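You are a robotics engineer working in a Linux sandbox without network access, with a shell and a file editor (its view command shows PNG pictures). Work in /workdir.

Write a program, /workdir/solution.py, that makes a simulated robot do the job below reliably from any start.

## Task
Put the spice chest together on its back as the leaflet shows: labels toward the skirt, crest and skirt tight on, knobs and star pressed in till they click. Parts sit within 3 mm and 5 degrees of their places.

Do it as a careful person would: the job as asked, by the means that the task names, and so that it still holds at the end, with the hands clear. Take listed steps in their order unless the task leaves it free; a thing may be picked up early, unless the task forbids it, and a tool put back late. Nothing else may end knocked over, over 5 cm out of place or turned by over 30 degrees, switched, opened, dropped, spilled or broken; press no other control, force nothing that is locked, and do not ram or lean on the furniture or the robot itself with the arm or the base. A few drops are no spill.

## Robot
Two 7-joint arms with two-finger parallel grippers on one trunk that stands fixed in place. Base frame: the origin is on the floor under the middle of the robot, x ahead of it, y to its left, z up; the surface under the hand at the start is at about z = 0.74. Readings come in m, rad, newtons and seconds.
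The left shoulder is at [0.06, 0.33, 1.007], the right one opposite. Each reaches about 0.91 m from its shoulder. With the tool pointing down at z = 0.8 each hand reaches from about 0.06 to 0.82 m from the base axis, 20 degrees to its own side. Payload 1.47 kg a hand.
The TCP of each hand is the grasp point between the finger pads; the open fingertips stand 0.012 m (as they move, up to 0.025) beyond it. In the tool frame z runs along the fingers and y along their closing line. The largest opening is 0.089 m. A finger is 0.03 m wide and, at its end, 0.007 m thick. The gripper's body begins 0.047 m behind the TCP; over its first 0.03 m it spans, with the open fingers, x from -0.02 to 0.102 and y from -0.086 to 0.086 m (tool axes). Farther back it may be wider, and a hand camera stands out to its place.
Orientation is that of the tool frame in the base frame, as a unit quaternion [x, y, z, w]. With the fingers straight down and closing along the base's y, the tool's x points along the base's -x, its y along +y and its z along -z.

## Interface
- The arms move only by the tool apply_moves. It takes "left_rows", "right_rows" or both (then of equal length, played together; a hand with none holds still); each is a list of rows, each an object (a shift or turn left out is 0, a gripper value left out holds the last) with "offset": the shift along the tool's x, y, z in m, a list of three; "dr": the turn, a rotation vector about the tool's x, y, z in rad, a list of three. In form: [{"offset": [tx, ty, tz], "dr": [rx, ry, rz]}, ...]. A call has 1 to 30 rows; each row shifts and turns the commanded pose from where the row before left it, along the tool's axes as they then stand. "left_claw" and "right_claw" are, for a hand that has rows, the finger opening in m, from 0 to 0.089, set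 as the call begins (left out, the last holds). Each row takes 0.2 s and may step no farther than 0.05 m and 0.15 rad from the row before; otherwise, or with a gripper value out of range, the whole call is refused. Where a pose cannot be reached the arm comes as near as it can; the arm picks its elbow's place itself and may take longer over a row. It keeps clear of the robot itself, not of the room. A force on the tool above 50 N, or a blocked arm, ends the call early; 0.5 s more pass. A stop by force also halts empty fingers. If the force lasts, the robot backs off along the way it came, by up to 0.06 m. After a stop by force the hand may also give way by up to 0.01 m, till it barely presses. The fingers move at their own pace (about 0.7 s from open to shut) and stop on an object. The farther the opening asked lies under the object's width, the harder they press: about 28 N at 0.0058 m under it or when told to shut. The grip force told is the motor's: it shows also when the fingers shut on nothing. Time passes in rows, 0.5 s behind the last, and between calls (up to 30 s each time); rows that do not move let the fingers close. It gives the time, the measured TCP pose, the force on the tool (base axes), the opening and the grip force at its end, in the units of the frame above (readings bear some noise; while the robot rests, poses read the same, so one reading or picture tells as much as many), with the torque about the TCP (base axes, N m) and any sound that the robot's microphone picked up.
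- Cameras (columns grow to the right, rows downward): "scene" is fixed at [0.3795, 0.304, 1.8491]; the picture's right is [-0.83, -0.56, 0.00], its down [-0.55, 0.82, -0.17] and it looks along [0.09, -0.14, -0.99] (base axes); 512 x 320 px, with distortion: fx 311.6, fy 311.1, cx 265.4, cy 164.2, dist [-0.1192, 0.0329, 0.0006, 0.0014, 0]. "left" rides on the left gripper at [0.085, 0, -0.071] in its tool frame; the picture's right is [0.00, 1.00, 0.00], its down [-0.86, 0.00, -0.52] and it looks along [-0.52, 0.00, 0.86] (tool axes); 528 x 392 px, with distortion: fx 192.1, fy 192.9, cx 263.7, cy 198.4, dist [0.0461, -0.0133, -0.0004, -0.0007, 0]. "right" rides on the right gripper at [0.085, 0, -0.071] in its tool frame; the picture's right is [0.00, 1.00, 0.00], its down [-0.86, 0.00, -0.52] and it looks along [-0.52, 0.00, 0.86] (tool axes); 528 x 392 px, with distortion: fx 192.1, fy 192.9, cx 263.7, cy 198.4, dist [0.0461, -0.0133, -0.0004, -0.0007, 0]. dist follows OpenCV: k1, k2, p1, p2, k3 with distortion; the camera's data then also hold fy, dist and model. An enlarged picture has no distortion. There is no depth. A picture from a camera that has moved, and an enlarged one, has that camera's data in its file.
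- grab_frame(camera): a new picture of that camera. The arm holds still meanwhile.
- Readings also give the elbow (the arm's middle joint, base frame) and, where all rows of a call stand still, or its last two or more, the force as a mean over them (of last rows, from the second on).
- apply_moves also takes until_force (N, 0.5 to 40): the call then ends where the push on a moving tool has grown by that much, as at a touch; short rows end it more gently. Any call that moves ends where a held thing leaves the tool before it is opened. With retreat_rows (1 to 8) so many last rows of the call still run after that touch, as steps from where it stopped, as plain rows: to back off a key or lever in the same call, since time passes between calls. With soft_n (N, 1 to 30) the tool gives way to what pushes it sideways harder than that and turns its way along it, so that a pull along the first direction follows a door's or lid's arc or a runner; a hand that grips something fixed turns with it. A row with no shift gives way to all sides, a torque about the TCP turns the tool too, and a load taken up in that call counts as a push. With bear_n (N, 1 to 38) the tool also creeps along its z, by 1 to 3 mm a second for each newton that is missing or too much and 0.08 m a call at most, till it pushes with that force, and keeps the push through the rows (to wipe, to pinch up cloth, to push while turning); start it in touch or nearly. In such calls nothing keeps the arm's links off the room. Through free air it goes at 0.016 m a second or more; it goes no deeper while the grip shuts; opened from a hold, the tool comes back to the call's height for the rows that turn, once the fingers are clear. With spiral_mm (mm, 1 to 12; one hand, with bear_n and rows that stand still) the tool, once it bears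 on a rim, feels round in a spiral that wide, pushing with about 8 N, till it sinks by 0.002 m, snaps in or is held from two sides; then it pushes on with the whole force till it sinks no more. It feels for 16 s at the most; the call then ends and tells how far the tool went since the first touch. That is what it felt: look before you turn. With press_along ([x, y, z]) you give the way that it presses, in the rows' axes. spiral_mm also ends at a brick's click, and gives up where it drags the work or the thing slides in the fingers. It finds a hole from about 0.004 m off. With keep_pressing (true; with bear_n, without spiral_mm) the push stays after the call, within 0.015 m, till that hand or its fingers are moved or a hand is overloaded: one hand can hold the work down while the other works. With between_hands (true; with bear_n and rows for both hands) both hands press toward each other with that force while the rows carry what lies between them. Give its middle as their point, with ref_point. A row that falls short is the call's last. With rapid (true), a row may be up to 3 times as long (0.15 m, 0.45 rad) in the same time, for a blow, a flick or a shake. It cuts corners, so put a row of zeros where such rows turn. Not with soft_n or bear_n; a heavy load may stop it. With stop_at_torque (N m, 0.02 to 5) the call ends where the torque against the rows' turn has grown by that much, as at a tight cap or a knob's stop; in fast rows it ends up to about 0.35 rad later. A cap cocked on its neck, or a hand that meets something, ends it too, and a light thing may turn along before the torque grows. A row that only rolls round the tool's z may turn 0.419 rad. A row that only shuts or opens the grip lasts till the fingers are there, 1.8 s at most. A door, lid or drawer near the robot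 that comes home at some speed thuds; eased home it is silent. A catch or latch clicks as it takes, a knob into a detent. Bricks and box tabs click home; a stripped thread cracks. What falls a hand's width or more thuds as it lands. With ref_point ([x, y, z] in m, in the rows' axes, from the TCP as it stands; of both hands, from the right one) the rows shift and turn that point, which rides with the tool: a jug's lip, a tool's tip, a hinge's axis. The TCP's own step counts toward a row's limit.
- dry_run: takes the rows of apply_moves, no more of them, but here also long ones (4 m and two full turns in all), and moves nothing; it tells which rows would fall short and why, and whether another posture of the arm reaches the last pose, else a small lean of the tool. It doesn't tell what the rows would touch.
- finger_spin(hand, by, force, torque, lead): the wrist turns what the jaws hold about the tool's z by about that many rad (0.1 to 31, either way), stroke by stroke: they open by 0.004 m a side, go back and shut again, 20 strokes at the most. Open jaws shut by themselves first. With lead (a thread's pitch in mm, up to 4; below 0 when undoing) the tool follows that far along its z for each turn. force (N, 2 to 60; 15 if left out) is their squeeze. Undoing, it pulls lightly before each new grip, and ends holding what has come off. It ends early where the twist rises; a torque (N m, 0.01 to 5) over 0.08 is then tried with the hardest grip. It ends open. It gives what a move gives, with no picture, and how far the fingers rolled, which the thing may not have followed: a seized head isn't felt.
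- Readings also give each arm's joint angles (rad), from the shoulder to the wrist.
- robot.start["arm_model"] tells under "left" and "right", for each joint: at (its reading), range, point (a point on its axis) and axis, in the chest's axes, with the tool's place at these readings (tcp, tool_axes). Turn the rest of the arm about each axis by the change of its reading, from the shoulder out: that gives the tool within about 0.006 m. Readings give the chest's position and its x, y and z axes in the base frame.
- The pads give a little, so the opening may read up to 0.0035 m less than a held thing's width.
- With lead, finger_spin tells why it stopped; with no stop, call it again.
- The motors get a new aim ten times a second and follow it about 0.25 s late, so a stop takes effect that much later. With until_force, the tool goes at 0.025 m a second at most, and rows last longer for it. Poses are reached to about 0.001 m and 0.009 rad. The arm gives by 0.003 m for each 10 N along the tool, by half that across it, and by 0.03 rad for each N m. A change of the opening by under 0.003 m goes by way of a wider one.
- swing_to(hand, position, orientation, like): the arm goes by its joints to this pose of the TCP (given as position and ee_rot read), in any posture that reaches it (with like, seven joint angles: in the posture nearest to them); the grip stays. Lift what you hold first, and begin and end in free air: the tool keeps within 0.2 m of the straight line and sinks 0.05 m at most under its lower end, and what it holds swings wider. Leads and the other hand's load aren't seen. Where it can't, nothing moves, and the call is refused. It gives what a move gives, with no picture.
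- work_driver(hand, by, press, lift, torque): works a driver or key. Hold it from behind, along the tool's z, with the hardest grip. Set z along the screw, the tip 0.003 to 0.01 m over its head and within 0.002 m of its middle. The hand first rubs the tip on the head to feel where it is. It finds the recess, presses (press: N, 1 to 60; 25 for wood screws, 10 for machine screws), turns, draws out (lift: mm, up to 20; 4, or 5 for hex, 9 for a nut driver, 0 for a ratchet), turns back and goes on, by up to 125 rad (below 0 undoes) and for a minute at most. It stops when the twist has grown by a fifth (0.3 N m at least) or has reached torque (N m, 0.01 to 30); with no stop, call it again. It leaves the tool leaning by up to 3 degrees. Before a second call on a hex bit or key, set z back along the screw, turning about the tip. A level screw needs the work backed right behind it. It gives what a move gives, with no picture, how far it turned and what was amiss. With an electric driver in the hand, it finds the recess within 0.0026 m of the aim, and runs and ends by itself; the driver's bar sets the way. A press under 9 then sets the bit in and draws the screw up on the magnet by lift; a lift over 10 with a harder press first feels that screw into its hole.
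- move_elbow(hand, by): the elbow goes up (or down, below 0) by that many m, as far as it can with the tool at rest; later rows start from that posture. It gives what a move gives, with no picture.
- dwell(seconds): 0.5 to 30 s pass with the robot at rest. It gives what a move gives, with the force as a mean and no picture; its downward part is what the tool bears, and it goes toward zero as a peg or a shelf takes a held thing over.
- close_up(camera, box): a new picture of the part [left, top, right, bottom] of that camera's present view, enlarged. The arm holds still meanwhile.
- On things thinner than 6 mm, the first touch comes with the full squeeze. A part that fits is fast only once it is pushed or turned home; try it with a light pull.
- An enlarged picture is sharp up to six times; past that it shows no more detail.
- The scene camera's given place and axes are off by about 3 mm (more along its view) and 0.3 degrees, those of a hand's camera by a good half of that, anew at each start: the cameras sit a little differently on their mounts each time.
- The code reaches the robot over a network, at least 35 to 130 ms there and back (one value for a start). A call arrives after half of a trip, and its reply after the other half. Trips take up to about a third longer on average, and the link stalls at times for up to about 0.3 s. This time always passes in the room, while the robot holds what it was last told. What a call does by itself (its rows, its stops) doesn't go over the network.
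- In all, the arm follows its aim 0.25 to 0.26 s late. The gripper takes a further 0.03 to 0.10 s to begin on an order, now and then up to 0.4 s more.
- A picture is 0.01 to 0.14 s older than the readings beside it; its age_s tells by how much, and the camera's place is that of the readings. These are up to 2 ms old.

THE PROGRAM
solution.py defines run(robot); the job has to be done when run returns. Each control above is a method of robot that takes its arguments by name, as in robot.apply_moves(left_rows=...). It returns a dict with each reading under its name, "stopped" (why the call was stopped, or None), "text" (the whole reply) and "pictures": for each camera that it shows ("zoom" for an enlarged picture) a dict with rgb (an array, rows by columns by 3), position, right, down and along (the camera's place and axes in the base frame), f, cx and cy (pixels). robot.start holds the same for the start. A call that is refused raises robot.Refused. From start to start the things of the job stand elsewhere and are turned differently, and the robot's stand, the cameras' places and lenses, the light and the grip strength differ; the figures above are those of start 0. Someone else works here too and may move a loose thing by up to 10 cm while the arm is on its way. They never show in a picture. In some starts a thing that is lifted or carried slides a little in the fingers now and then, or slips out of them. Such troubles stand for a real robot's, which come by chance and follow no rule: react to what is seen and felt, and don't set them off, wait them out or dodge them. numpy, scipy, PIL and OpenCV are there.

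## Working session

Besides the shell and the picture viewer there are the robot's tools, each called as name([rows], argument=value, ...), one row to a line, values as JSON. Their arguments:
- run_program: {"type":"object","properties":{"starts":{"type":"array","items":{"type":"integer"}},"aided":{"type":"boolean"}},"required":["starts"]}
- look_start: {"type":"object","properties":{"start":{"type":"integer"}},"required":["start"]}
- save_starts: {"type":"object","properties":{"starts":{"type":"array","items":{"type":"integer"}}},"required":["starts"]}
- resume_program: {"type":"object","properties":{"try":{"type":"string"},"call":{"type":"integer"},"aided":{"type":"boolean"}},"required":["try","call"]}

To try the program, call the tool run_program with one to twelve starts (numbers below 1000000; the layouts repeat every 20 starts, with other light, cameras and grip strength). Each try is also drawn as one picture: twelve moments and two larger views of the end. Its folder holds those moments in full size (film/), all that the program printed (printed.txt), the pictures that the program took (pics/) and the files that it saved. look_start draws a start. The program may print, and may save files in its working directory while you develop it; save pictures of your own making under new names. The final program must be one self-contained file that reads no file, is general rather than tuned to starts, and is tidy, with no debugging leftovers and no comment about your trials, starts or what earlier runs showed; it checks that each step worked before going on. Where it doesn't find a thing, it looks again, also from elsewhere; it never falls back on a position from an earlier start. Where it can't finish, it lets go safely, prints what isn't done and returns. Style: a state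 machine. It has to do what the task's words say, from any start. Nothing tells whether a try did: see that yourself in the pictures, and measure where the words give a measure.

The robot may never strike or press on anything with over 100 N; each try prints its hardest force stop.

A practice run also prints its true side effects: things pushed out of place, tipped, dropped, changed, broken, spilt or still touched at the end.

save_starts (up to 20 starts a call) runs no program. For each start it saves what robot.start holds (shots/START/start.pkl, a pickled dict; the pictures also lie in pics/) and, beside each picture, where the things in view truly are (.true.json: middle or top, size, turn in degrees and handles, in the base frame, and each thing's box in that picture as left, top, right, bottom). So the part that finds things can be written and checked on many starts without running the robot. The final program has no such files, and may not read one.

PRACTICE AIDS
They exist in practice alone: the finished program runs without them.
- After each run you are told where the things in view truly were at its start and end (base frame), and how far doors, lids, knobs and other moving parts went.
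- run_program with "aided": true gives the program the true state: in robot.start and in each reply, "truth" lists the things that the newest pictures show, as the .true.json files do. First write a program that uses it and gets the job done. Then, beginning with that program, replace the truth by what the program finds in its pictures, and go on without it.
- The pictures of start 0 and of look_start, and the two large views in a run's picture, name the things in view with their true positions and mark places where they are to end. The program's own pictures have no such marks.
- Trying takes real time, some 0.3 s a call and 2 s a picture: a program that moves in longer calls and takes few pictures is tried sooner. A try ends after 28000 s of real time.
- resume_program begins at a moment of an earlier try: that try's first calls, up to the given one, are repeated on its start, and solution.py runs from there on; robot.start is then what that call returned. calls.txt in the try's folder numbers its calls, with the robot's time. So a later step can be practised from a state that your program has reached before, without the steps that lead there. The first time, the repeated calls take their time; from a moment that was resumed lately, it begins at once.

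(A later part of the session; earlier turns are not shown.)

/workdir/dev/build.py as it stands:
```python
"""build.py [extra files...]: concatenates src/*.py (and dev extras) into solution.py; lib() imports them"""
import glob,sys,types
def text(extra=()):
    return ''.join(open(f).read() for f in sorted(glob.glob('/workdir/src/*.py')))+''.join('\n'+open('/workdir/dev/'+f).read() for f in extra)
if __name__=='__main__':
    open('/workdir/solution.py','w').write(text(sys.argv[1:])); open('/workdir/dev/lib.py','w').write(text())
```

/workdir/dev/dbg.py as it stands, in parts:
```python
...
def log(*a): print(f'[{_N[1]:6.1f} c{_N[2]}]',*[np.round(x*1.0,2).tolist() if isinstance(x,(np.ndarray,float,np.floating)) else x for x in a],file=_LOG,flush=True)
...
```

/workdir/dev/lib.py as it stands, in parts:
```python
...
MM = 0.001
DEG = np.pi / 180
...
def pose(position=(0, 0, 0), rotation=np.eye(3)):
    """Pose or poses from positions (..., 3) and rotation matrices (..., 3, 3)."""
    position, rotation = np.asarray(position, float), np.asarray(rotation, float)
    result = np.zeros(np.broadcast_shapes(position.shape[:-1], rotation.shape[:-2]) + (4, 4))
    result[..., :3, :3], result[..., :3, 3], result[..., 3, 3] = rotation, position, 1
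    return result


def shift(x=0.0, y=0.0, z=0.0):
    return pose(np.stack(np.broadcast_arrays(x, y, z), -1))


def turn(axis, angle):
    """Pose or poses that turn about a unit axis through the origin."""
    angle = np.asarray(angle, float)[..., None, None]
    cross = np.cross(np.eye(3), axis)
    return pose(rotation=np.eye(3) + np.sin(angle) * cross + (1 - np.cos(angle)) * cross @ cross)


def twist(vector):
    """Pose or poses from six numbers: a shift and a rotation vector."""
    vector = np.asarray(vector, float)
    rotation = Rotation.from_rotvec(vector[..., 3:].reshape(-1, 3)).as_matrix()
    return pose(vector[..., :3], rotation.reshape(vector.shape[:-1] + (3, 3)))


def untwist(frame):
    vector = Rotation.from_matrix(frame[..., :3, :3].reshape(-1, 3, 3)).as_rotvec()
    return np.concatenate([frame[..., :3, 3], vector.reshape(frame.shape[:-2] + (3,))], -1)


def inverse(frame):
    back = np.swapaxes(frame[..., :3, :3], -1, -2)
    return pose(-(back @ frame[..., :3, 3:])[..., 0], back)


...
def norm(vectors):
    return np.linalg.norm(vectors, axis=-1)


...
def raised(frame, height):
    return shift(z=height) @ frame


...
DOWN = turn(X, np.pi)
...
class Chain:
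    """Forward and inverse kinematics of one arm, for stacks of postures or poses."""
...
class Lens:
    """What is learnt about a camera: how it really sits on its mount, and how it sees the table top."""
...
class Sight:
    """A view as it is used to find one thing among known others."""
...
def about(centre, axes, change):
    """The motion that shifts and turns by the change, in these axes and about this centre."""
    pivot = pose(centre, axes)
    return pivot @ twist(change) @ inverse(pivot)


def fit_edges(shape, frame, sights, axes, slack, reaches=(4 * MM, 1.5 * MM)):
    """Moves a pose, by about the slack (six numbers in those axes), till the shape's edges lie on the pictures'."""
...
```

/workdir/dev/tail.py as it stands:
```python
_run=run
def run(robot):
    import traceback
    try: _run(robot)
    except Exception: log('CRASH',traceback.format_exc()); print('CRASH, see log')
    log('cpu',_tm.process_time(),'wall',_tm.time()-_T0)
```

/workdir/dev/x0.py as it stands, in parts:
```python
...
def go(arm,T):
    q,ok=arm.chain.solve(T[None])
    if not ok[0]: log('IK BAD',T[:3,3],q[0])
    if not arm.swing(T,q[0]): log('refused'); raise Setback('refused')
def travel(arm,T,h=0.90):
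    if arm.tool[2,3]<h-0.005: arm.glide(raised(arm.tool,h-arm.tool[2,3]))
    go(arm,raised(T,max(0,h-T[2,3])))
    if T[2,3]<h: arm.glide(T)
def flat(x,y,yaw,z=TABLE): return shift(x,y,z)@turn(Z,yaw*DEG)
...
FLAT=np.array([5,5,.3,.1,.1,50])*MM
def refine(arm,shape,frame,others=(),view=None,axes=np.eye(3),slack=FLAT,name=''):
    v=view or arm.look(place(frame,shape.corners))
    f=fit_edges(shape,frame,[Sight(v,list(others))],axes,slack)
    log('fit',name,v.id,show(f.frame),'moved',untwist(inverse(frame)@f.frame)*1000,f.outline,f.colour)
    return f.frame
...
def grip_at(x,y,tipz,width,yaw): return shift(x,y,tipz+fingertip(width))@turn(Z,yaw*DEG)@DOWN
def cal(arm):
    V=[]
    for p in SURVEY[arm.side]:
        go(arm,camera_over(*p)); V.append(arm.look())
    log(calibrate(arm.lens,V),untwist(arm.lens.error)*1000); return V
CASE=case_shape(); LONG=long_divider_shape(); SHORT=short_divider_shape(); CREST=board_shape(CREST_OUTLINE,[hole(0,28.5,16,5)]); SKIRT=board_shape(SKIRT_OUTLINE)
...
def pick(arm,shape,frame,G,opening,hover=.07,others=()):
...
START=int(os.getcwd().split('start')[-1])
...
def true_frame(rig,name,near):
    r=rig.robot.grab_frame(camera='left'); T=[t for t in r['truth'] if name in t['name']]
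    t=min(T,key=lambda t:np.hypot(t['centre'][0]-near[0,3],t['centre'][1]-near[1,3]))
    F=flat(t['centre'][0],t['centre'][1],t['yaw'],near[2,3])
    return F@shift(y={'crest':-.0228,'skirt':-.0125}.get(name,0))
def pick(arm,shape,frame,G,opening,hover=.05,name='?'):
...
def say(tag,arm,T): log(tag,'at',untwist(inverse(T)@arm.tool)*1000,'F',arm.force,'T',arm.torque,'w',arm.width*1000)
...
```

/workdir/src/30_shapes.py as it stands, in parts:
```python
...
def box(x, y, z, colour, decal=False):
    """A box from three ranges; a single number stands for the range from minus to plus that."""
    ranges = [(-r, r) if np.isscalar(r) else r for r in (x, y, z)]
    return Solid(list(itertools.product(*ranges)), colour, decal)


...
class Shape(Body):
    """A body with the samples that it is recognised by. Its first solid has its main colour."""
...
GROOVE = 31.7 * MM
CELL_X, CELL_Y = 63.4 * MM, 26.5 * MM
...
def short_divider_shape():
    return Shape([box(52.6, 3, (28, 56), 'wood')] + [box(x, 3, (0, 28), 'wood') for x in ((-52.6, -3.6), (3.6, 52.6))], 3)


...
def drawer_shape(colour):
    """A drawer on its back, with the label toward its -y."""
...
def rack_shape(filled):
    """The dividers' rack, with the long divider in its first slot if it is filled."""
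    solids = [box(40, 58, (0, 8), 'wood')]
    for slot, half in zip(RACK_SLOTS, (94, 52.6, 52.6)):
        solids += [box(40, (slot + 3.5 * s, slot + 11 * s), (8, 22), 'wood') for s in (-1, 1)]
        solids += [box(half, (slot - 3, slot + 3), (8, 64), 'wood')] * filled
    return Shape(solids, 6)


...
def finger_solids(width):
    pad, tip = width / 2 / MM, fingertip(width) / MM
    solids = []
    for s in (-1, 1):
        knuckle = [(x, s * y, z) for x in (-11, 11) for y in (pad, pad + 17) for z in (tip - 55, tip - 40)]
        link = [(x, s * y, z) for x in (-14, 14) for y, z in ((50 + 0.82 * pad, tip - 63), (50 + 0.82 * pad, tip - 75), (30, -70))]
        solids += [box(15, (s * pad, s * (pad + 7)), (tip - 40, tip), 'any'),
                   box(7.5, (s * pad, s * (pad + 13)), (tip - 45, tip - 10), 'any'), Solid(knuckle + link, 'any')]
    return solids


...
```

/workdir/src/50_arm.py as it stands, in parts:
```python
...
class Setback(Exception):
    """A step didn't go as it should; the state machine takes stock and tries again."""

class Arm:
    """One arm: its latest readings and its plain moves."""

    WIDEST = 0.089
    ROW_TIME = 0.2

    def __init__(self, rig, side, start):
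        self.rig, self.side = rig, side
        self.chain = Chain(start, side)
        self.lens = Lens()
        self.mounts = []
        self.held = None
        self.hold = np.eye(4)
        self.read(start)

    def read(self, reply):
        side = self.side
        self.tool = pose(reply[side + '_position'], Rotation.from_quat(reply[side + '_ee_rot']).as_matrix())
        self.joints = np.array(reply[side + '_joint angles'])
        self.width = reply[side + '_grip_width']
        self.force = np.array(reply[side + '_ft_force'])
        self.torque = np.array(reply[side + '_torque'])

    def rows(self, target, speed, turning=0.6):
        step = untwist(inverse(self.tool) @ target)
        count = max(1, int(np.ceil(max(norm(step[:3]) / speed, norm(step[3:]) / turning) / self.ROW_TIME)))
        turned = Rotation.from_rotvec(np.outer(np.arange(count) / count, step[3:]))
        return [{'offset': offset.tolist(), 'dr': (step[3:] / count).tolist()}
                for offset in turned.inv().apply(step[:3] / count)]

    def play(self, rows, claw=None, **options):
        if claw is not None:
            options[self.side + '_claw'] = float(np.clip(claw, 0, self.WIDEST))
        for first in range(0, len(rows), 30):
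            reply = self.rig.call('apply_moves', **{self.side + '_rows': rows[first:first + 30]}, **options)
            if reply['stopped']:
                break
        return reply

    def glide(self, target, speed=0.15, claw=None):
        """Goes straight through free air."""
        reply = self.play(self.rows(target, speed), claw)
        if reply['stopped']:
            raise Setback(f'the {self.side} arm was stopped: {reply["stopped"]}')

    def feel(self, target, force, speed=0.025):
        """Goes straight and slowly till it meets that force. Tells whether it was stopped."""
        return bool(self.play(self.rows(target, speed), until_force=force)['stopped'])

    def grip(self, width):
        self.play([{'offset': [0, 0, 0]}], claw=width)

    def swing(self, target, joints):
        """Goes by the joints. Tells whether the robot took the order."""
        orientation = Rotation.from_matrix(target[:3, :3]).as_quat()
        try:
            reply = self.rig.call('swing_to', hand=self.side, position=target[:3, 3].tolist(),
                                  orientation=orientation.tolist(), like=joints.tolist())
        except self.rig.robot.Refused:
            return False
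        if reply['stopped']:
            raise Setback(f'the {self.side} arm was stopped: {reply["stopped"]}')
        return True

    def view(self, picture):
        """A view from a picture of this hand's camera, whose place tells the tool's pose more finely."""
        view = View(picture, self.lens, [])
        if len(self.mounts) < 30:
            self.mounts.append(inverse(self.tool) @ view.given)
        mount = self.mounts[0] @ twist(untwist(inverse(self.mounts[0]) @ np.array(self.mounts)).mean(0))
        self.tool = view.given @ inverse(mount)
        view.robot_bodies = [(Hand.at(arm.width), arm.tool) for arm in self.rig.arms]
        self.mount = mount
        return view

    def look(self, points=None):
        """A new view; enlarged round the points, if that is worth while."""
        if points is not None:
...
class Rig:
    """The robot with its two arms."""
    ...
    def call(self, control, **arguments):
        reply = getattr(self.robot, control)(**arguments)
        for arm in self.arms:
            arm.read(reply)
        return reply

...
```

View /tmp/a.png

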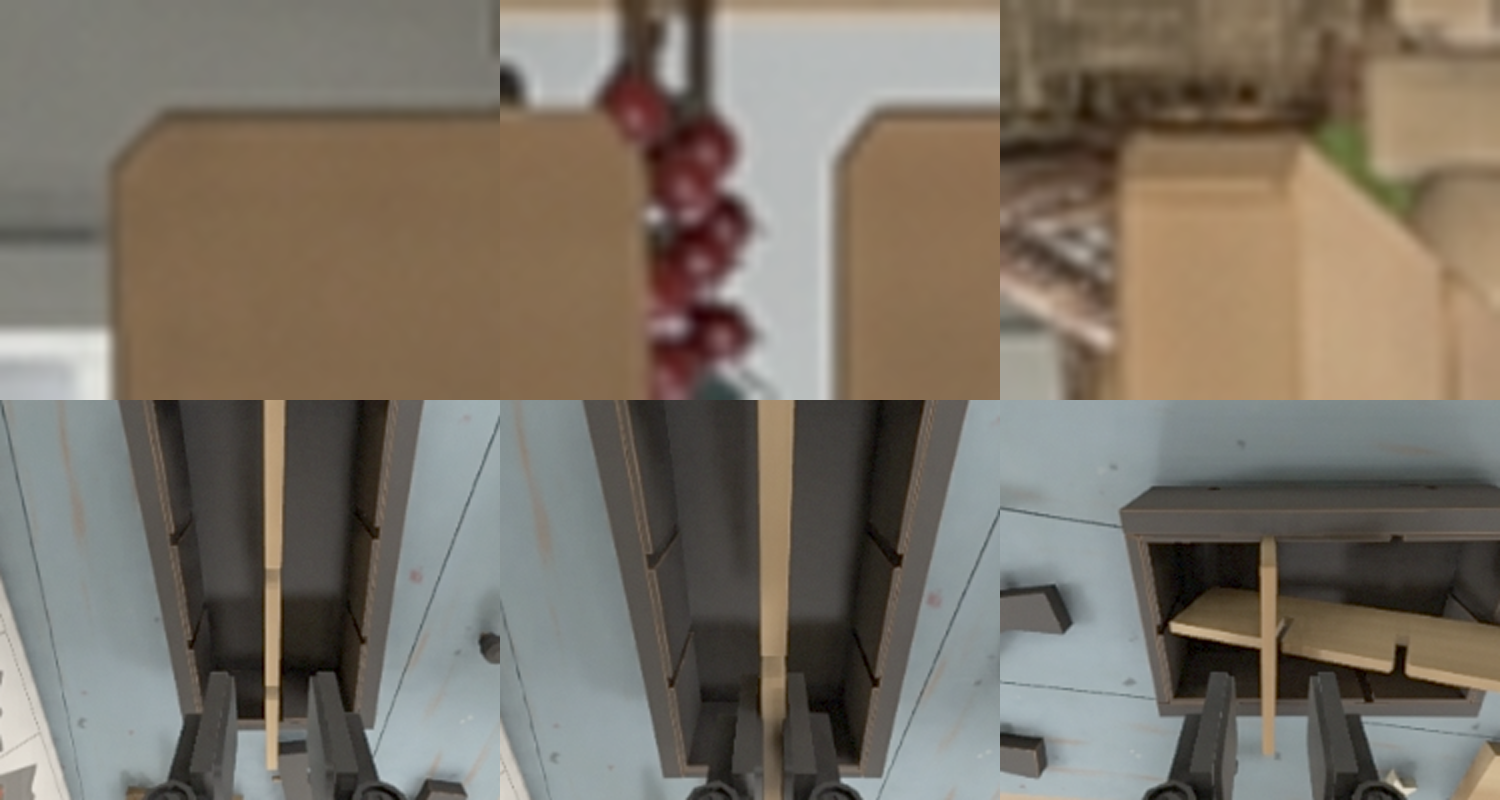

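```bash
cd /workdir
python - <<'EOF'
import re
p='/workdir/src/50_arm.py'; s=open(p).read()
a=s.index('class Arm:'); b=s.index('    def view(self, picture):')
new='''class Arm:
    """One arm: its latest readings, the pose that it was last told to take, and its plain moves."""

    WIDEST = 0.089
    ROW_TIME = 0.2

    def __init__(self, rig, side, start):
        self.rig, self.side = rig, side
        self.chain = Chain(start, side)
        self.lens = Lens()
        self.mounts = []
        self.read(start)
        self.aim = self.tool

    def read(self, reply):
        side = self.side
        self.tool = pose(reply[side + '_position'], Rotation.from_quat(reply[side + '_ee_rot']).as_matrix())
        self.joints = np.array(reply[side + '_joint angles'])
        self.width = reply[side + '_grip_width']
        self.force = np.array(reply[side + '_ft_force'])
        self.torque = np.array(reply[side + '_torque'])

    def line(self, target, speed, turning=0.6):
        """The poses, one for each row, on the straight way to the target."""
        step = untwist(inverse(self.aim) @ target)
        count = max(1, int(np.ceil(max(norm(step[:3]) / speed, norm(step[3:]) / turning) / self.ROW_TIME)))
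        return self.aim @ twist(np.outer(np.arange(1, count + 1) / count, step))

    def play(self, path, claw=None, **options):
        """Goes through the poses. Tells why it was stopped, if it was."""
        if claw is not None:
            options[self.side + '_claw'] = float(np.clip(claw, 0, self.WIDEST))
        for first in range(0, len(path), 30):
            poses = np.concatenate([[self.aim], path[first:first + 30]])
            steps = untwist(inverse(poses[:-1]) @ poses[1:]).round(7)
            rows = [{'offset': step[:3].tolist(), 'dr': step[3:].tolist()} for step in steps]
            reply = self.rig.call('apply_moves', **{self.side + '_rows': rows}, **options)
            astray = reply['stopped'] or 'out of reach' in reply['text']
            self.aim = self.tool if astray else poses[-1]
            if reply['stopped']:
                return reply['stopped']
        return None

    def glide(self, target, speed=0.15, claw=None):
        """Goes straight through free air."""
        stopped = self.play(self.line(target, speed), claw)
        if stopped:
            raise Setback(f'the {self.side} arm was stopped: {stopped}')

    def feel(self, target, force, speed=0.025):
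        """Goes straight and slowly till it meets that force. Tells whether it was stopped."""
        return bool(self.play(self.line(target, speed), until_force=force))

    def grip(self, width):
        self.play(self.aim[None], claw=width)

    def swing(self, target, joints):
        """Goes by the joints. Tells whether the robot took the order."""
        orientation = Rotation.from_matrix(target[:3, :3]).as_quat()
        try:
            reply = self.rig.call('swing_to', hand=self.side, position=target[:3, 3].tolist(),
                                  orientation=orientation.tolist(), like=joints.tolist())
        except self.rig.robot.Refused:
            return False
        self.aim = self.tool if reply['stopped'] else target
        if reply['stopped']:
            raise Setback(f'the {self.side} arm was stopped: {reply["stopped"]}')
        return True

'''
open(p,'w').write(s[:a]+new+s[b:])
p='/workdir/src/30_shapes.py'; s=open(p).read()
s=s.replace("""    return Shape([box(52.6, 3, (28, 56), 'wood')] + [box(x, 3, (0, 28), 'wood') for x in ((-52.6, -3.6), (3.6, 52.6))], 3)""",
"""    legs = [box((3.5 * s, 53 * s), 3, (0, 28), 'wood') for s in (-1, 1)]
    return Shape([box(53, 3, (28, 56), 'wood')] + legs, 3)""").replace("(94, 52.6, 52.6)","(94, 53, 53)").replace("solids += [box(15, (s * pad","solids += [box(16, (s * pad")
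open(p,'w').write(s)
EOF
cat >> dev/x0.py <<'EOF'
def rock(arm,frame,size,half):
    k=np.arange(1,25); wave=np.sin(k*np.pi/4); mid=(k>8)&(k<=16)
    m=np.zeros((24,6)); m[:,0]=.7*size*np.sin(k*np.pi/6); m[:,1]=size*wave*~mid; m[:,5]=min(1.2*size/half,.07)*wave*mid
    path=about(frame[:3,3],frame[:3,:3],m)@arm.aim
    return arm.play(np.r_[path,path[-1:],path[-1:]],until_force=20)
def sink(arm,hold,T,mouth,half,stop=0):
    still=lambda P:np.r_[P,P[-1:],P[-1:]]
    at=lambda h:raised(arm.aim,T[2,3]+h-arm.aim[2,3])
    arm.play(still(arm.line(at(mouth+.002),.02)),until_force=8); F,M=arm.force,arm.torque; say('mouth',arm,T); log('track',untwist(inverse(arm.aim)@arm.tool)*1000)
    caught=lambda:arm.force[2]-F[2]>2.0 or norm((arm.torque-M)[:2])>.11
    tries=0
    for depth in (.0025,.005,.008):
        if mouth-depth<stop: break
        arm.play(still(arm.line(at(mouth-depth),.01)),until_force=20); say(f'step {depth}',arm,T)
        while caught():
            if tries==4: return False
            rock(arm,arm.aim@hold,(.0025,.003,.0035,.004)[tries],half); tries+=1; say('rocked',arm,T)
    hit=arm.feel(at(stop-.001),8); say(f'home {hit}',arm,T); return True
def bring(arm,shape,hold,case,seat,height,others=()):
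    travel(arm,raised(case@seat@inverse(hold),height+.02))
    for k in range(2):
        v=arm.look(); near=case
        f=fit_edges(CASE,case,[Sight(v,[(shape,arm.tool@hold)]+[(s,case@f) for s,f in others])],np.eye(3),FLAT); case=f.frame
        if f.outline>.5: break
        log('CASE MOVED'); arm.glide(raised(arm.aim,.1)); case=true_frame(arm.rig,'case',case); arm.glide(raised(case@seat@inverse(hold),height+.1)); arm.glide(raised(arm.aim,-.08))
    arm.glide(raised(case@seat@inverse(hold),height),.03); return case
EOF
cat > dev/x1.py <<'EOF'
def run(robot):
    rig=Rig(robot); L=rig.left; R=rig.right
    go(R,shift(.30,-.50,1.10)@turn(Z,-40*DEG)@DOWN)
    cal(L)
    case=flat(.602,.191,97); done=[]
    BROWN=drawer_shape('brown'); brown=flat(.551,-.086,-177)
    offs={14:[(0,0,0),(0,0,0),(0,0,0),(0,0,0)],74:[(0,1.3,0),(1.2,1.0,0),(-1.5,-.8,0),(1.5,1.5,0)],94:[(1,0,14),(0,-1,20),(1,0,-20),(-1,1,20)],114:[(0,0,0),(-.7,0,0),(0,.7,0),(0,-1.5,0)]}[START]
    for (shape,frame,seat,G,half,w,stop),off in zip(((LONG,flat(.704,.485,-90,.748),shift(z=.006)@turn(Z,np.pi),grip_at(0,0,.026,.006,0),.094,.006,0),
                        (SHORT,flat(.66,.485,-90,.748),shift(GROOVE,0,.006)@turn(Z,-90*DEG),grip_at(.025,0,.026,.006,0),.053,.006,0),
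                        (SHORT,flat(.616,.485,-90,.748),shift(-GROOVE,0,.006)@turn(Z,-90*DEG),grip_at(-.025,0,.026,.006,0),.053,.006,0),
                        (BROWN,brown,shift(CELL_X,-CELL_Y,.006),grip_at(0,0,.057,.050,180),.035,.05,.014)),offs):
        hold=pick(L,shape,frame,G,w+.016,name='brown' if shape is BROWN else 'divider'); log('OFF',off)
        O=shift(off[0]*MM,off[1]*MM)@turn(Z,off[2]*MM)
        case=bring(L,shape,hold,case,seat@O,.064,done)
        if not sink(L,hold,case@seat@inverse(hold),.056,half,stop): log('FAILED'); L.look(); return
        L.grip(w+.008); L.glide(raised(L.aim,.07))
        v=L.look(); case=refine(L,CASE,case,[(s,case@f) for s,f in done+[(shape,seat)]],v); refine(L,shape,case@seat,[(CASE,case)],v,slack=np.array([1,1,3,10,10,10])*MM,name='seated'); done.append((shape,seat))
EOF
python dev/build.py dbg.py x0.py x1.py tail.py
```

```text
(no output)
```

run_program(starts=[14,74,94,114], aided=true)

```text
start 14: the program ran to its end; ended at 66 s after 34 calls; force stops 0; side effects: chest shelf is still touched; picture: runs/012_start14/film.png
truly, at the start (base frame, m): black spice chest case middle [0.602, 0.191, 0.771], turned 97.0 degrees; long slotted divider middle [0.704, 0.485, 0.776], turned -90.0 degrees; short slotted divider middle [0.616, 0.485, 0.776], turned -90.0 degrees; short slotted divider middle [0.66, 0.485, 0.776], turned -90.0 degrees; red spice drawer middle [0.744, -0.022, 0.774], turned -178.0 degrees; yellow spice drawer middle [0.579, -0.165, 0.774], turned 1.0 degrees; green spice drawer middle [0.858, -0.165, 0.774], turned 162.0 degrees; blue spice drawer middle [0.484, -0.251, 0.774], turned -28.0 degrees; cream spice drawer middle [0.662, -0.196, 0.774], turned -79.0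 degrees; brown spice drawer middle [0.551, -0.086, 0.774], turned -177.0 degrees; arched crest board middle [0.528, 0.46, 0.748], turned 106.0 degrees; scalloped skirt board middle [0.419, 0.499, 0.748], turned 88.0 degrees; wooden drawer knob middle [0.36, -0.089, 0.754], turned -54.0 degrees; wooden drawer knob middle [0.437, 0.234, 0.754], turned -31.0 degrees; wooden drawer knob middle [0.375, -0.241, 0.754], turned 149.0 degrees; wooden drawer knob middle [0.586, -0.223, 0.754], turned -121.0 degrees
truly, at the end (base frame, m): black spice chest case middle [0.605, 0.19, 0.771], turned 98.0 degrees; long slotted divider middle [0.602, 0.191, 0.824], turned -83.0 degrees; short slotted divider middle [0.616, 0.485, 0.776], turned -90.0 degrees; short slotted divider middle [0.66, 0.485, 0.776], turned -90.0 degrees; red spice drawer middle [0.744, -0.022, 0.774], turned -178.0 degrees; yellow spice drawer middle [0.579, -0.165, 0.774], turned 1.0 degrees; green spice drawer middle [0.858, -0.165, 0.774], turned 162.0 degrees; blue spice drawer middle [0.484, -0.251, 0.774], turned -28.0 degrees; cream spice drawer middle [0.662, -0.196, 0.774], turned -79.0 degrees; brown spice drawer middle [0.551, -0.086, 0.774], turned -177.0 degrees; arched crest board middle [0.528, 0.46, 0.748], turned 106.0 degrees; scalloped skirt board middle [0.419, 0.499, 0.748], turned 88.0 degrees; wooden drawer knob middle [0.36, -0.089, 0.754], turned -54.0 degrees; wooden drawer knob middle [0.437, 0.234, 0.754], turned -31.0 degrees; wooden drawer knob middle [0.375, -0.241, 0.754], turned 149.0 degrees; wooden drawer knob middle [0.586, -0.223, 0.754], turned -121.0 degrees

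start 74: the program ran to its end; ended at 66 s after 33 calls; force stops 0; side effects: chest shelf is still touched; picture: runs/012_start74/film.png
truly, at the start (base frame, m): black spice chest case middle [0.602, 0.191, 0.771], turned 97.0 degrees; long slotted divider middle [0.704, 0.485, 0.776], turned -90.0 degrees; short slotted divider middle [0.616, 0.485, 0.776], turned -90.0 degrees; short slotted divider middle [0.66, 0.485, 0.776], turned -90.0 degrees; red spice drawer middle [0.744, -0.022, 0.774], turned -178.0 degrees; yellow spice drawer middle [0.579, -0.165, 0.774], turned 1.0 degrees; green spice drawer middle [0.858, -0.165, 0.774], turned 162.0 degrees; blue spice drawer middle [0.484, -0.251, 0.774], turned -28.0 degrees; cream spice drawer middle [0.662, -0.196, 0.774], turned -79.0 degrees; brown spice drawer middle [0.551, -0.086, 0.774], turned -177.0 degrees; arched crest board middle [0.528, 0.46, 0.748], turned 106.0 degrees; scalloped skirt board middle [0.419, 0.499, 0.748], turned 88.0 degrees; wooden drawer knob middle [0.36, -0.089, 0.754], turned -54.0 degrees; wooden drawer knob middle [0.437, 0.234, 0.754], turned -31.0 degrees; wooden drawer knob middle [0.375, -0.241, 0.754], turned 149.0 degrees; wooden drawer knob middle [0.586, -0.223, 0.754], turned -121.0 degrees
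truly, at the end (base frame, m): black spice chest case middle [0.605, 0.188, 0.771], turned 96.0 degrees; long slotted divider middle [0.603, 0.191, 0.828], turned -83.0 degrees; short slotted divider middle [0.616, 0.485, 0.776], turned -90.0 degrees; short slotted divider middle [0.66, 0.485, 0.776], turned -90.0 degrees; red spice drawer middle [0.744, -0.022, 0.774], turned -178.0 degrees; yellow spice drawer middle [0.579, -0.165, 0.774], turned 1.0 degrees; green spice drawer middle [0.858, -0.165, 0.774], turned 162.0 degrees; blue spice drawer middle [0.484, -0.251, 0.774], turned -28.0 degrees; cream spice drawer middle [0.662, -0.196, 0.774], turned -79.0 degrees; brown spice drawer middle [0.551, -0.086, 0.774], turned -177.0 degrees; arched crest board middle [0.528, 0.46, 0.748], turned 106.0 degrees; scalloped skirt board middle [0.419, 0.499, 0.748], turned 88.0 degrees; wooden drawer knob middle [0.36, -0.089, 0.754], turned -54.0 degrees; wooden drawer knob middle [0.437, 0.234, 0.754], turned -31.0 degrees; wooden drawer knob middle [0.375, -0.241, 0.754], turned 149.0 degrees; wooden drawer knob middle [0.586, -0.223, 0.754], turned -121.0 degrees

start 94: the program ran to its end; ended at 138 s after 81 calls; force stops 0; side effects: chest upright is still touched; picture: runs/012_start94/film.png
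truly, at the start (base frame, m): black spice chest case middle [0.602, 0.191, 0.771], turned 97.0 degrees; long slotted divider middle [0.704, 0.485, 0.776], turned -90.0 degrees; short slotted divider middle [0.616, 0.485, 0.776], turned -90.0 degrees; short slotted divider middle [0.66, 0.485, 0.776], turned -90.0 degrees; red spice drawer middle [0.744, -0.022, 0.774], turned -178.0 degrees; yellow spice drawer middle [0.579, -0.165, 0.774], turned 1.0 degrees; green spice drawer middle [0.858, -0.165, 0.774], turned 162.0 degrees; blue spice drawer middle [0.484, -0.251, 0.774], turned -28.0 degrees; cream spice drawer middle [0.662, -0.196, 0.774], turned -79.0 degrees; brown spice drawer middle [0.551, -0.086, 0.774], turned -177.0 degrees; arched crest board middle [0.528, 0.46, 0.748], turned 106.0 degrees; scalloped skirt board middle [0.419, 0.499, 0.748], turned 88.0 degrees; wooden drawer knob middle [0.36, -0.089, 0.754], turned -54.0 degrees; wooden drawer knob middle [0.437, 0.234, 0.754], turned -31.0 degrees; wooden drawer knob middle [0.375, -0.241, 0.754], turned 149.0 degrees; wooden drawer knob middle [0.586, -0.223, 0.754], turned -121.0 degrees
truly, at the end (base frame, m): black spice chest case middle [0.608, 0.19, 0.771], turned 97.0 degrees; long slotted divider middle [0.608, 0.19, 0.774], turned -83.0 degrees; short slotted divider middle [0.61, 0.158, 0.808], turned 8.0 degrees; short slotted divider middle [0.603, 0.222, 0.774], turned 7.0 degrees; red spice drawer middle [0.744, -0.022, 0.774], turned -178.0 degrees; yellow spice drawer middle [0.579, -0.165, 0.774], turned 1.0 degrees; green spice drawer middle [0.858, -0.165, 0.774], turned 162.0 degrees; blue spice drawer middle [0.484, -0.251, 0.774], turned -28.0 degrees; cream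 spice drawer middle [0.662, -0.196, 0.774], turned -79.0 degrees; brown spice drawer middle [0.551, -0.086, 0.774], turned -177.0 degrees; arched crest board middle [0.528, 0.46, 0.748], turned 106.0 degrees; scalloped skirt board middle [0.419, 0.499, 0.748], turned 88.0 degrees; wooden drawer knob middle [0.36, -0.089, 0.754], turned -54.0 degrees; wooden drawer knob middle [0.437, 0.234, 0.754], turned -31.0 degrees; wooden drawer knob middle [0.375, -0.241, 0.754], turned 149.0 degrees; wooden drawer knob middle [0.586, -0.223, 0.754], turned -121.0 degrees

start 114: the program ran to its end; ended at 160 s after 105 calls; force stops 0; side effects: none; picture: runs/012_start114/film.png
truly, at the start (base frame, m): black spice chest case middle [0.602, 0.191, 0.771], turned 97.0 degrees; long slotted divider middle [0.704, 0.485, 0.776], turned -90.0 degrees; short slotted divider middle [0.616, 0.485, 0.776], turned -90.0 degrees; short slotted divider middle [0.66, 0.485, 0.776], turned -90.0 degrees; red spice drawer middle [0.744, -0.022, 0.774], turned -178.0 degrees; yellow spice drawer middle [0.579, -0.165, 0.774], turned 1.0 degrees; green spice drawer middle [0.858, -0.165, 0.774], turned 162.0 degrees; blue spice drawer middle [0.484, -0.251, 0.774], turned -28.0 degrees; cream spice drawer middle [0.662, -0.196, 0.774], turned -79.0 degrees; brown spice drawer middle [0.551, -0.086, 0.774], turned -177.0 degrees; arched crest board middle [0.528, 0.46, 0.748], turned 106.0 degrees; scalloped skirt board middle [0.419, 0.499, 0.748], turned 88.0 degrees; wooden drawer knob middle [0.36, -0.089, 0.754], turned -54.0 degrees; wooden drawer knob middle [0.437, 0.234, 0.754], turned -31.0 degrees; wooden drawer knob middle [0.375, -0.241, 0.754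], turned 149.0 degrees; wooden drawer knob middle [0.586, -0.223, 0.754], turned -121.0 degrees
truly, at the end (base frame, m): black spice chest case middle [0.604, 0.19, 0.771], turned 97.0 degrees; long slotted divider middle [0.604, 0.19, 0.774], turned -83.0 degrees; short slotted divider middle [0.608, 0.159, 0.774], turned 7.0 degrees; short slotted divider middle [0.6, 0.221, 0.774], turned 7.0 degrees; red spice drawer middle [0.744, -0.022, 0.774], turned -178.0 degrees; yellow spice drawer middle [0.579, -0.165, 0.774], turned 1.0 degrees; green spice drawer middle [0.858, -0.165, 0.774], turned 162.0 degrees; blue spice drawer middle [0.484, -0.251, 0.774], turned -28.0 degrees; cream spice drawer middle [0.662, -0.196, 0.774], turned -79.0 degrees; brown spice drawer middle [0.622, 0.257, 0.78], turned 97.0 degrees; arched crest board middle [0.528, 0.46, 0.748], turned 106.0 degrees; scalloped skirt board middle [0.419, 0.499, 0.748], turned 88.0 degrees; wooden drawer knob middle [0.36, -0.089, 0.754], turned -54.0 degrees; wooden drawer knob middle [0.437, 0.234, 0.754], turned -31.0 degrees; wooden drawer knob middle [0.375, -0.241, 0.754], turned 149.0 degrees; wooden drawer knob middle [0.586, -0.223, 0.754], turned -121.0 degrees
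```

```bash
cd /workdir && for s in 14 74 94 114; do echo == $s; grep "OFF\|mouth\|rocked\|home\|FAIL\|MOVED\|CRASH\|Error\|seated\|step 0.0025" runs/012_start$s/log.txt | sed -E 's/^\[ *[0-9.]+ c[0-9]+\] //; s/ w [0-9.]+$//; s/moved.*\]//; s/, /,/g' | cut -c1-110; done; grep -h track runs/012_start*/log.txt | cut -c14-80 | head -8
```

```text
== 14
OFF (0,0,0)
mouth at [0.07,-0.43,-58.57,1.15,1.32,0.96] F [0.0,0.3,-0.7] T [-0.01,-0.03,0.02]
step 0.0025 at [-0.06,-0.36,-54.77,0.79,6.96,-0.35] F [-0.8,0.1,2.7] T [-0.08,0.03,-0.01]
rocked at [-1.36,0.38,-54.37,-2.82,-3.19,0.95] F [-2.1,2.1,2.6] T [0.0,0.05,-0.12]
rocked at [0.52,-0.18,-53.47,-4.14,-4.69,0.94] F [-0.6,0.3,1.1] T [0.15,0.0,0.03]
rocked at [0.57,-0.58,-53.97,1.33,-1.5,0.96] F [0.3,0.3,-0.1] T [-0.01,0.02,-0.02]
rocked at [0.44,0.41,-52.17,-1.49,-1.69,2.45] F [-1.0,0.6,0.4] T [0.08,0.01,0.05]
FAILED
== 74
OFF (0,1.3,0)
mouth at [-0.09,-1.45,-58.53,1.15,4.14,4.94] F [-0.8,-0.1,0.0] T [-0.01,0.0,0.02]
step 0.0025 at [0.36,-1.8,-55.73,1.51,-1.5,3.43] F [-0.6,-0.2,3.4] T [0.14,0.09,0.08]
rocked at [-1.06,-0.98,-54.43,-0.35,5.47,-2.21] F [-0.9,2.2,2.4] T [-0.1,0.02,-0.1]
rocked at [-0.26,-0.88,-53.83,-2.46,-6.0,0.6] F [-1.3,1.3,-0.4] T [0.1,0.05,-0.03]
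rocked at [-0.03,-1.15,-54.33,-5.46,-3.36,2.11] F [0.2,0.7,1.6] T [0.16,0.05,0.04]
rocked at [0.6,-1.37,-54.13,-1.14,-4.5,0.6] F [0.0,0.4,0.0] T [0.09,-0.01,-0.02]
FAILED
== 94
OFF (1,0,14)
mouth at [0.63,0.49,-56.9,-1.65,1.16,-14.42] F [-0.1,-0.3,-0.6] T [0.03,0.02,0.01]
step 0.0025 at [1.01,0.63,-54.5,-0.16,-0.16,-10.28] F [-0.1,-0.5,3.0] T [0.07,0.06,-0.06]
rocked at [1.55,1.1,-53.1,-4.29,-1.83,-15.94] F [-2.5,0.1,-0.4] T [0.04,0.11,0.0]
home False at [1.37,-0.36,-0.5,1.35,-1.48,-15.93] F [1.7,0.3,0.1] T [0.0,-0.07,0.01]
fit seated 9 [601.08,189.67,746.86,-81.54,0.12]  0.64 0.95
OFF (0,-1,20)
mouth at [0.38,-0.66,-58.01,-0.57,-1.55,-16.79] F [-0.6,-0.2,-0.5] T [0.02,0.02,0.03]
step 0.0025 at [-0.52,0.72,-55.61,-0.29,-5.54,-16.79] F [0.1,-0.6,2.0] T [-0.05,0.14,0.05]
rocked at [-0.4,1.24,-52.71,1.56,-3.4,-18.78] F [-1.5,-0.8,-0.7] T [0.03,0.11,-0.08]
rocked at [-0.57,1.72,-51.51,-2.43,-3.68,-18.79] F [-0.9,-1.1,-0.5] T [-0.06,0.05,-0.02]
home False at [-0.2,0.7,-0.21,-2.7,0.31,-20.78] F [1.3,-0.5,2.0] T [0.0,-0.07,0.01]
fit seated 13 [599.43,219.88,747.31,9.19,0.08]  0.7 0.93
OFF (1,0,-20)
mouth at [1.45,-1.86,-63.7,-0.99,2.17,18.55] F [-0.2,-0.2,0.0] T [-0.02,0.01,0.01]
step 0.0025 at [2.43,-0.38,-63.2,0.84,4.33,16.56] F [-6.5,0.9,17.4] T [0.13,0.2,0.16]
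rocked at [4.84,-0.28,-60.6,-3.47,8.0,22.68] F [-0.9,1.3,11.9] T [0.05,0.09,-0.12]
rocked at [4.42,-0.76,-60.3,2.51,8.48,22.68] F [-0.3,1.1,9.6] T [0.02,0.03,-0.13]
rocked at [3.65,-1.69,-59.7,-1.96,14.14,22.67] F [1.2,0.9,8.1] T [0.07,0.02,-0.12]
rocked at [3.52,-1.51,-59.2,2.35,10.47,22.67] F [-1.3,1.2,8.5] T [0.09,0.06,-0.04]
FAILED
== 114
OFF (0,0,0)
mouth at [0.13,-0.1,-58.36,-0.08,-0.27,1.77] F [0.0,-0.3,0.2] T [-0.02,0.03,0.0]
step 0.0025 at [-0.0,0.06,-53.76,-0.08,-0.27,1.77] F [0.4,1.0,-0.7] T [0.0,-0.03,0.03]
home False at [-0.93,-0.57,-0.46,1.24,1.23,1.78] F [0.2,0.3,1.8] T [-0.03,0.03,0.0]
fit seated 9 [602.17,189.95,747.63,-82.85,0.07]  0.78 0.95
OFF (-0.7,0,0)
mouth at [-0.81,0.06,-58.31,-1.62,-0.97,4.07] F [-0.2,0.6,0.8] T [0.03,-0.03,0.0]
step 0.0025 at [-0.53,0.28,-54.91,-1.74,1.03,4.08] F [-0.4,0.3,2.7] T [0.01,-0.01,0.02]
rocked at [-0.84,1.23,-50.7,-3.49,-3.08,4.07] F [-2.1,-1.5,-0.1] T [-0.06,0.07,-0.02]
rocked at [-1.92,0.19,-50.9,-3.62,-1.08,2.08] F [-1.3,-1.3,-1.4] T [-0.04,0.04,-0.01]
home False at [-0.96,0.08,-0.41,-1.62,-0.96,2.08] F [-0.6,-0.2,2.0] T [0.01,0.02,-0.02]
fit seated 13 [598.2,221.31,745.55,6.84,0.01]  0.74 0.94
OFF (0,0.7,0)
mouth at [-0.84,-0.38,-57.44,0.71,-0.96,2.03] F [0.2,0.8,-0.1] T [0.02,-0.01,0.01]
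step 0.0025 at [-0.57,-0.26,-53.04,0.71,-0.96,2.03] F [-0.1,-1.4,0.8] T [-0.01,0.02,0.01]
home False at [-0.0,-0.52,-0.24,0.71,-0.96,2.03] F [-0.5,-0.6,2.2] T [-0.01,0.06,-0.01]
fit seated 17 [605.8,159.02,745.56,6.94,0.02]  0.72 0.95
OFF (0,-1.5,0)
mouth at [-0.28,-2.48,-58.61,-1.88,-0.88,2.27] F [0.4,-0.2,-0.4] T [-0.01,0.04,0.04]
step 0.0025 at [-0.18,-2.47,-56.71,2.44,-2.02,2.27] F [-0.3,1.0,2.3] T [0.05,-0.05,0.05]
rocked at [1.21,-1.39,-54.31,-2.24,4.77,-0.56] F [0.0,-0.3,-1.2] T [-0.02,-0.01,-0.04]
rocked at [-0.02,-2.04,-51.91,-2.23,4.77,3.59] F [1.0,-2.2,0.1] T [-0.16,0.02,-0.04]
rocked at [0.12,-1.52,-51.81,-0.56,0.62,-0.55] F [-0.1,0.3,-0.1] T [-0.06,0.0,-0.03]
home False at [0.12,-1.65,-12.21,-0.56,0.62,-0.55] F [-0.7,-1.2,-0.7] T [-0.05,-0.05,-0.03]
fit seated 21 [622.57,256.92,745.19,96.87,0.1]  0.7 0.87
track [0.04, -0.35, -0.36, -0.08, -0.27, 1.77]
track [-0.02, -0.19, -0.31, -1.62, -0.97, 4.07]
track [-1.01, 0.16, 0.56, 0.71, -0.96, 2.03]
track [-0.17, -0.87, -0.61, -1.88, -0.88, 2.27]
track [-0.1, -0.6, -0.57, 1.15, 1.32, 0.96]
track [-0.09, -0.31, -0.52, 1.15, 4.14, 4.94]
track [-0.53, 0.32, 1.09, -1.69, 1.11, -0.42]
track [0.33, -1.24, -0.01, -0.58, -1.58, 3.21]
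```

```bash
cd /workdir && ls && wc -l src/* dev/* && nproc && free -g
```

```text
dev
pics
runs
shots
solution.py
src
start0
    22 src/00_head.py
    91 src/10_geometry.py
    70 src/20_kinematics.py
   266 src/30_shapes.py
   288 src/40_vision.py
    66 src/45_calibration.py
   121 src/50_arm.py
    60 dev/base.py
     6 dev/build.py
    56 dev/cal0.py
    37 dev/cal1.py
    30 dev/col.py
    20 dev/dbg.py
    41 dev/e1.py
    33 dev/e2.py
    22 dev/e3.py
    14 dev/e4.py
   924 dev/lib.py
     7 dev/m1.py
    22 dev/m2.py
    21 dev/m3.py
    19 dev/m4.py
    11 dev/m5.py
    14 dev/m6.py
    10 dev/m7.py
    17 dev/mont.py
    13 dev/shots.py
    14 dev/t1.py
    22 dev/t2.py
    18 dev/t3.py
     6 dev/tail.py
    31 dev/vis0.py
    39 dev/vt.py
   129 dev/x0.py
    17 dev/x1.py
  2577 total
2
               total        used        free      shared  buff/cache   available
Mem:               3           0           3           0           0           3
Swap:              0           0           0
```

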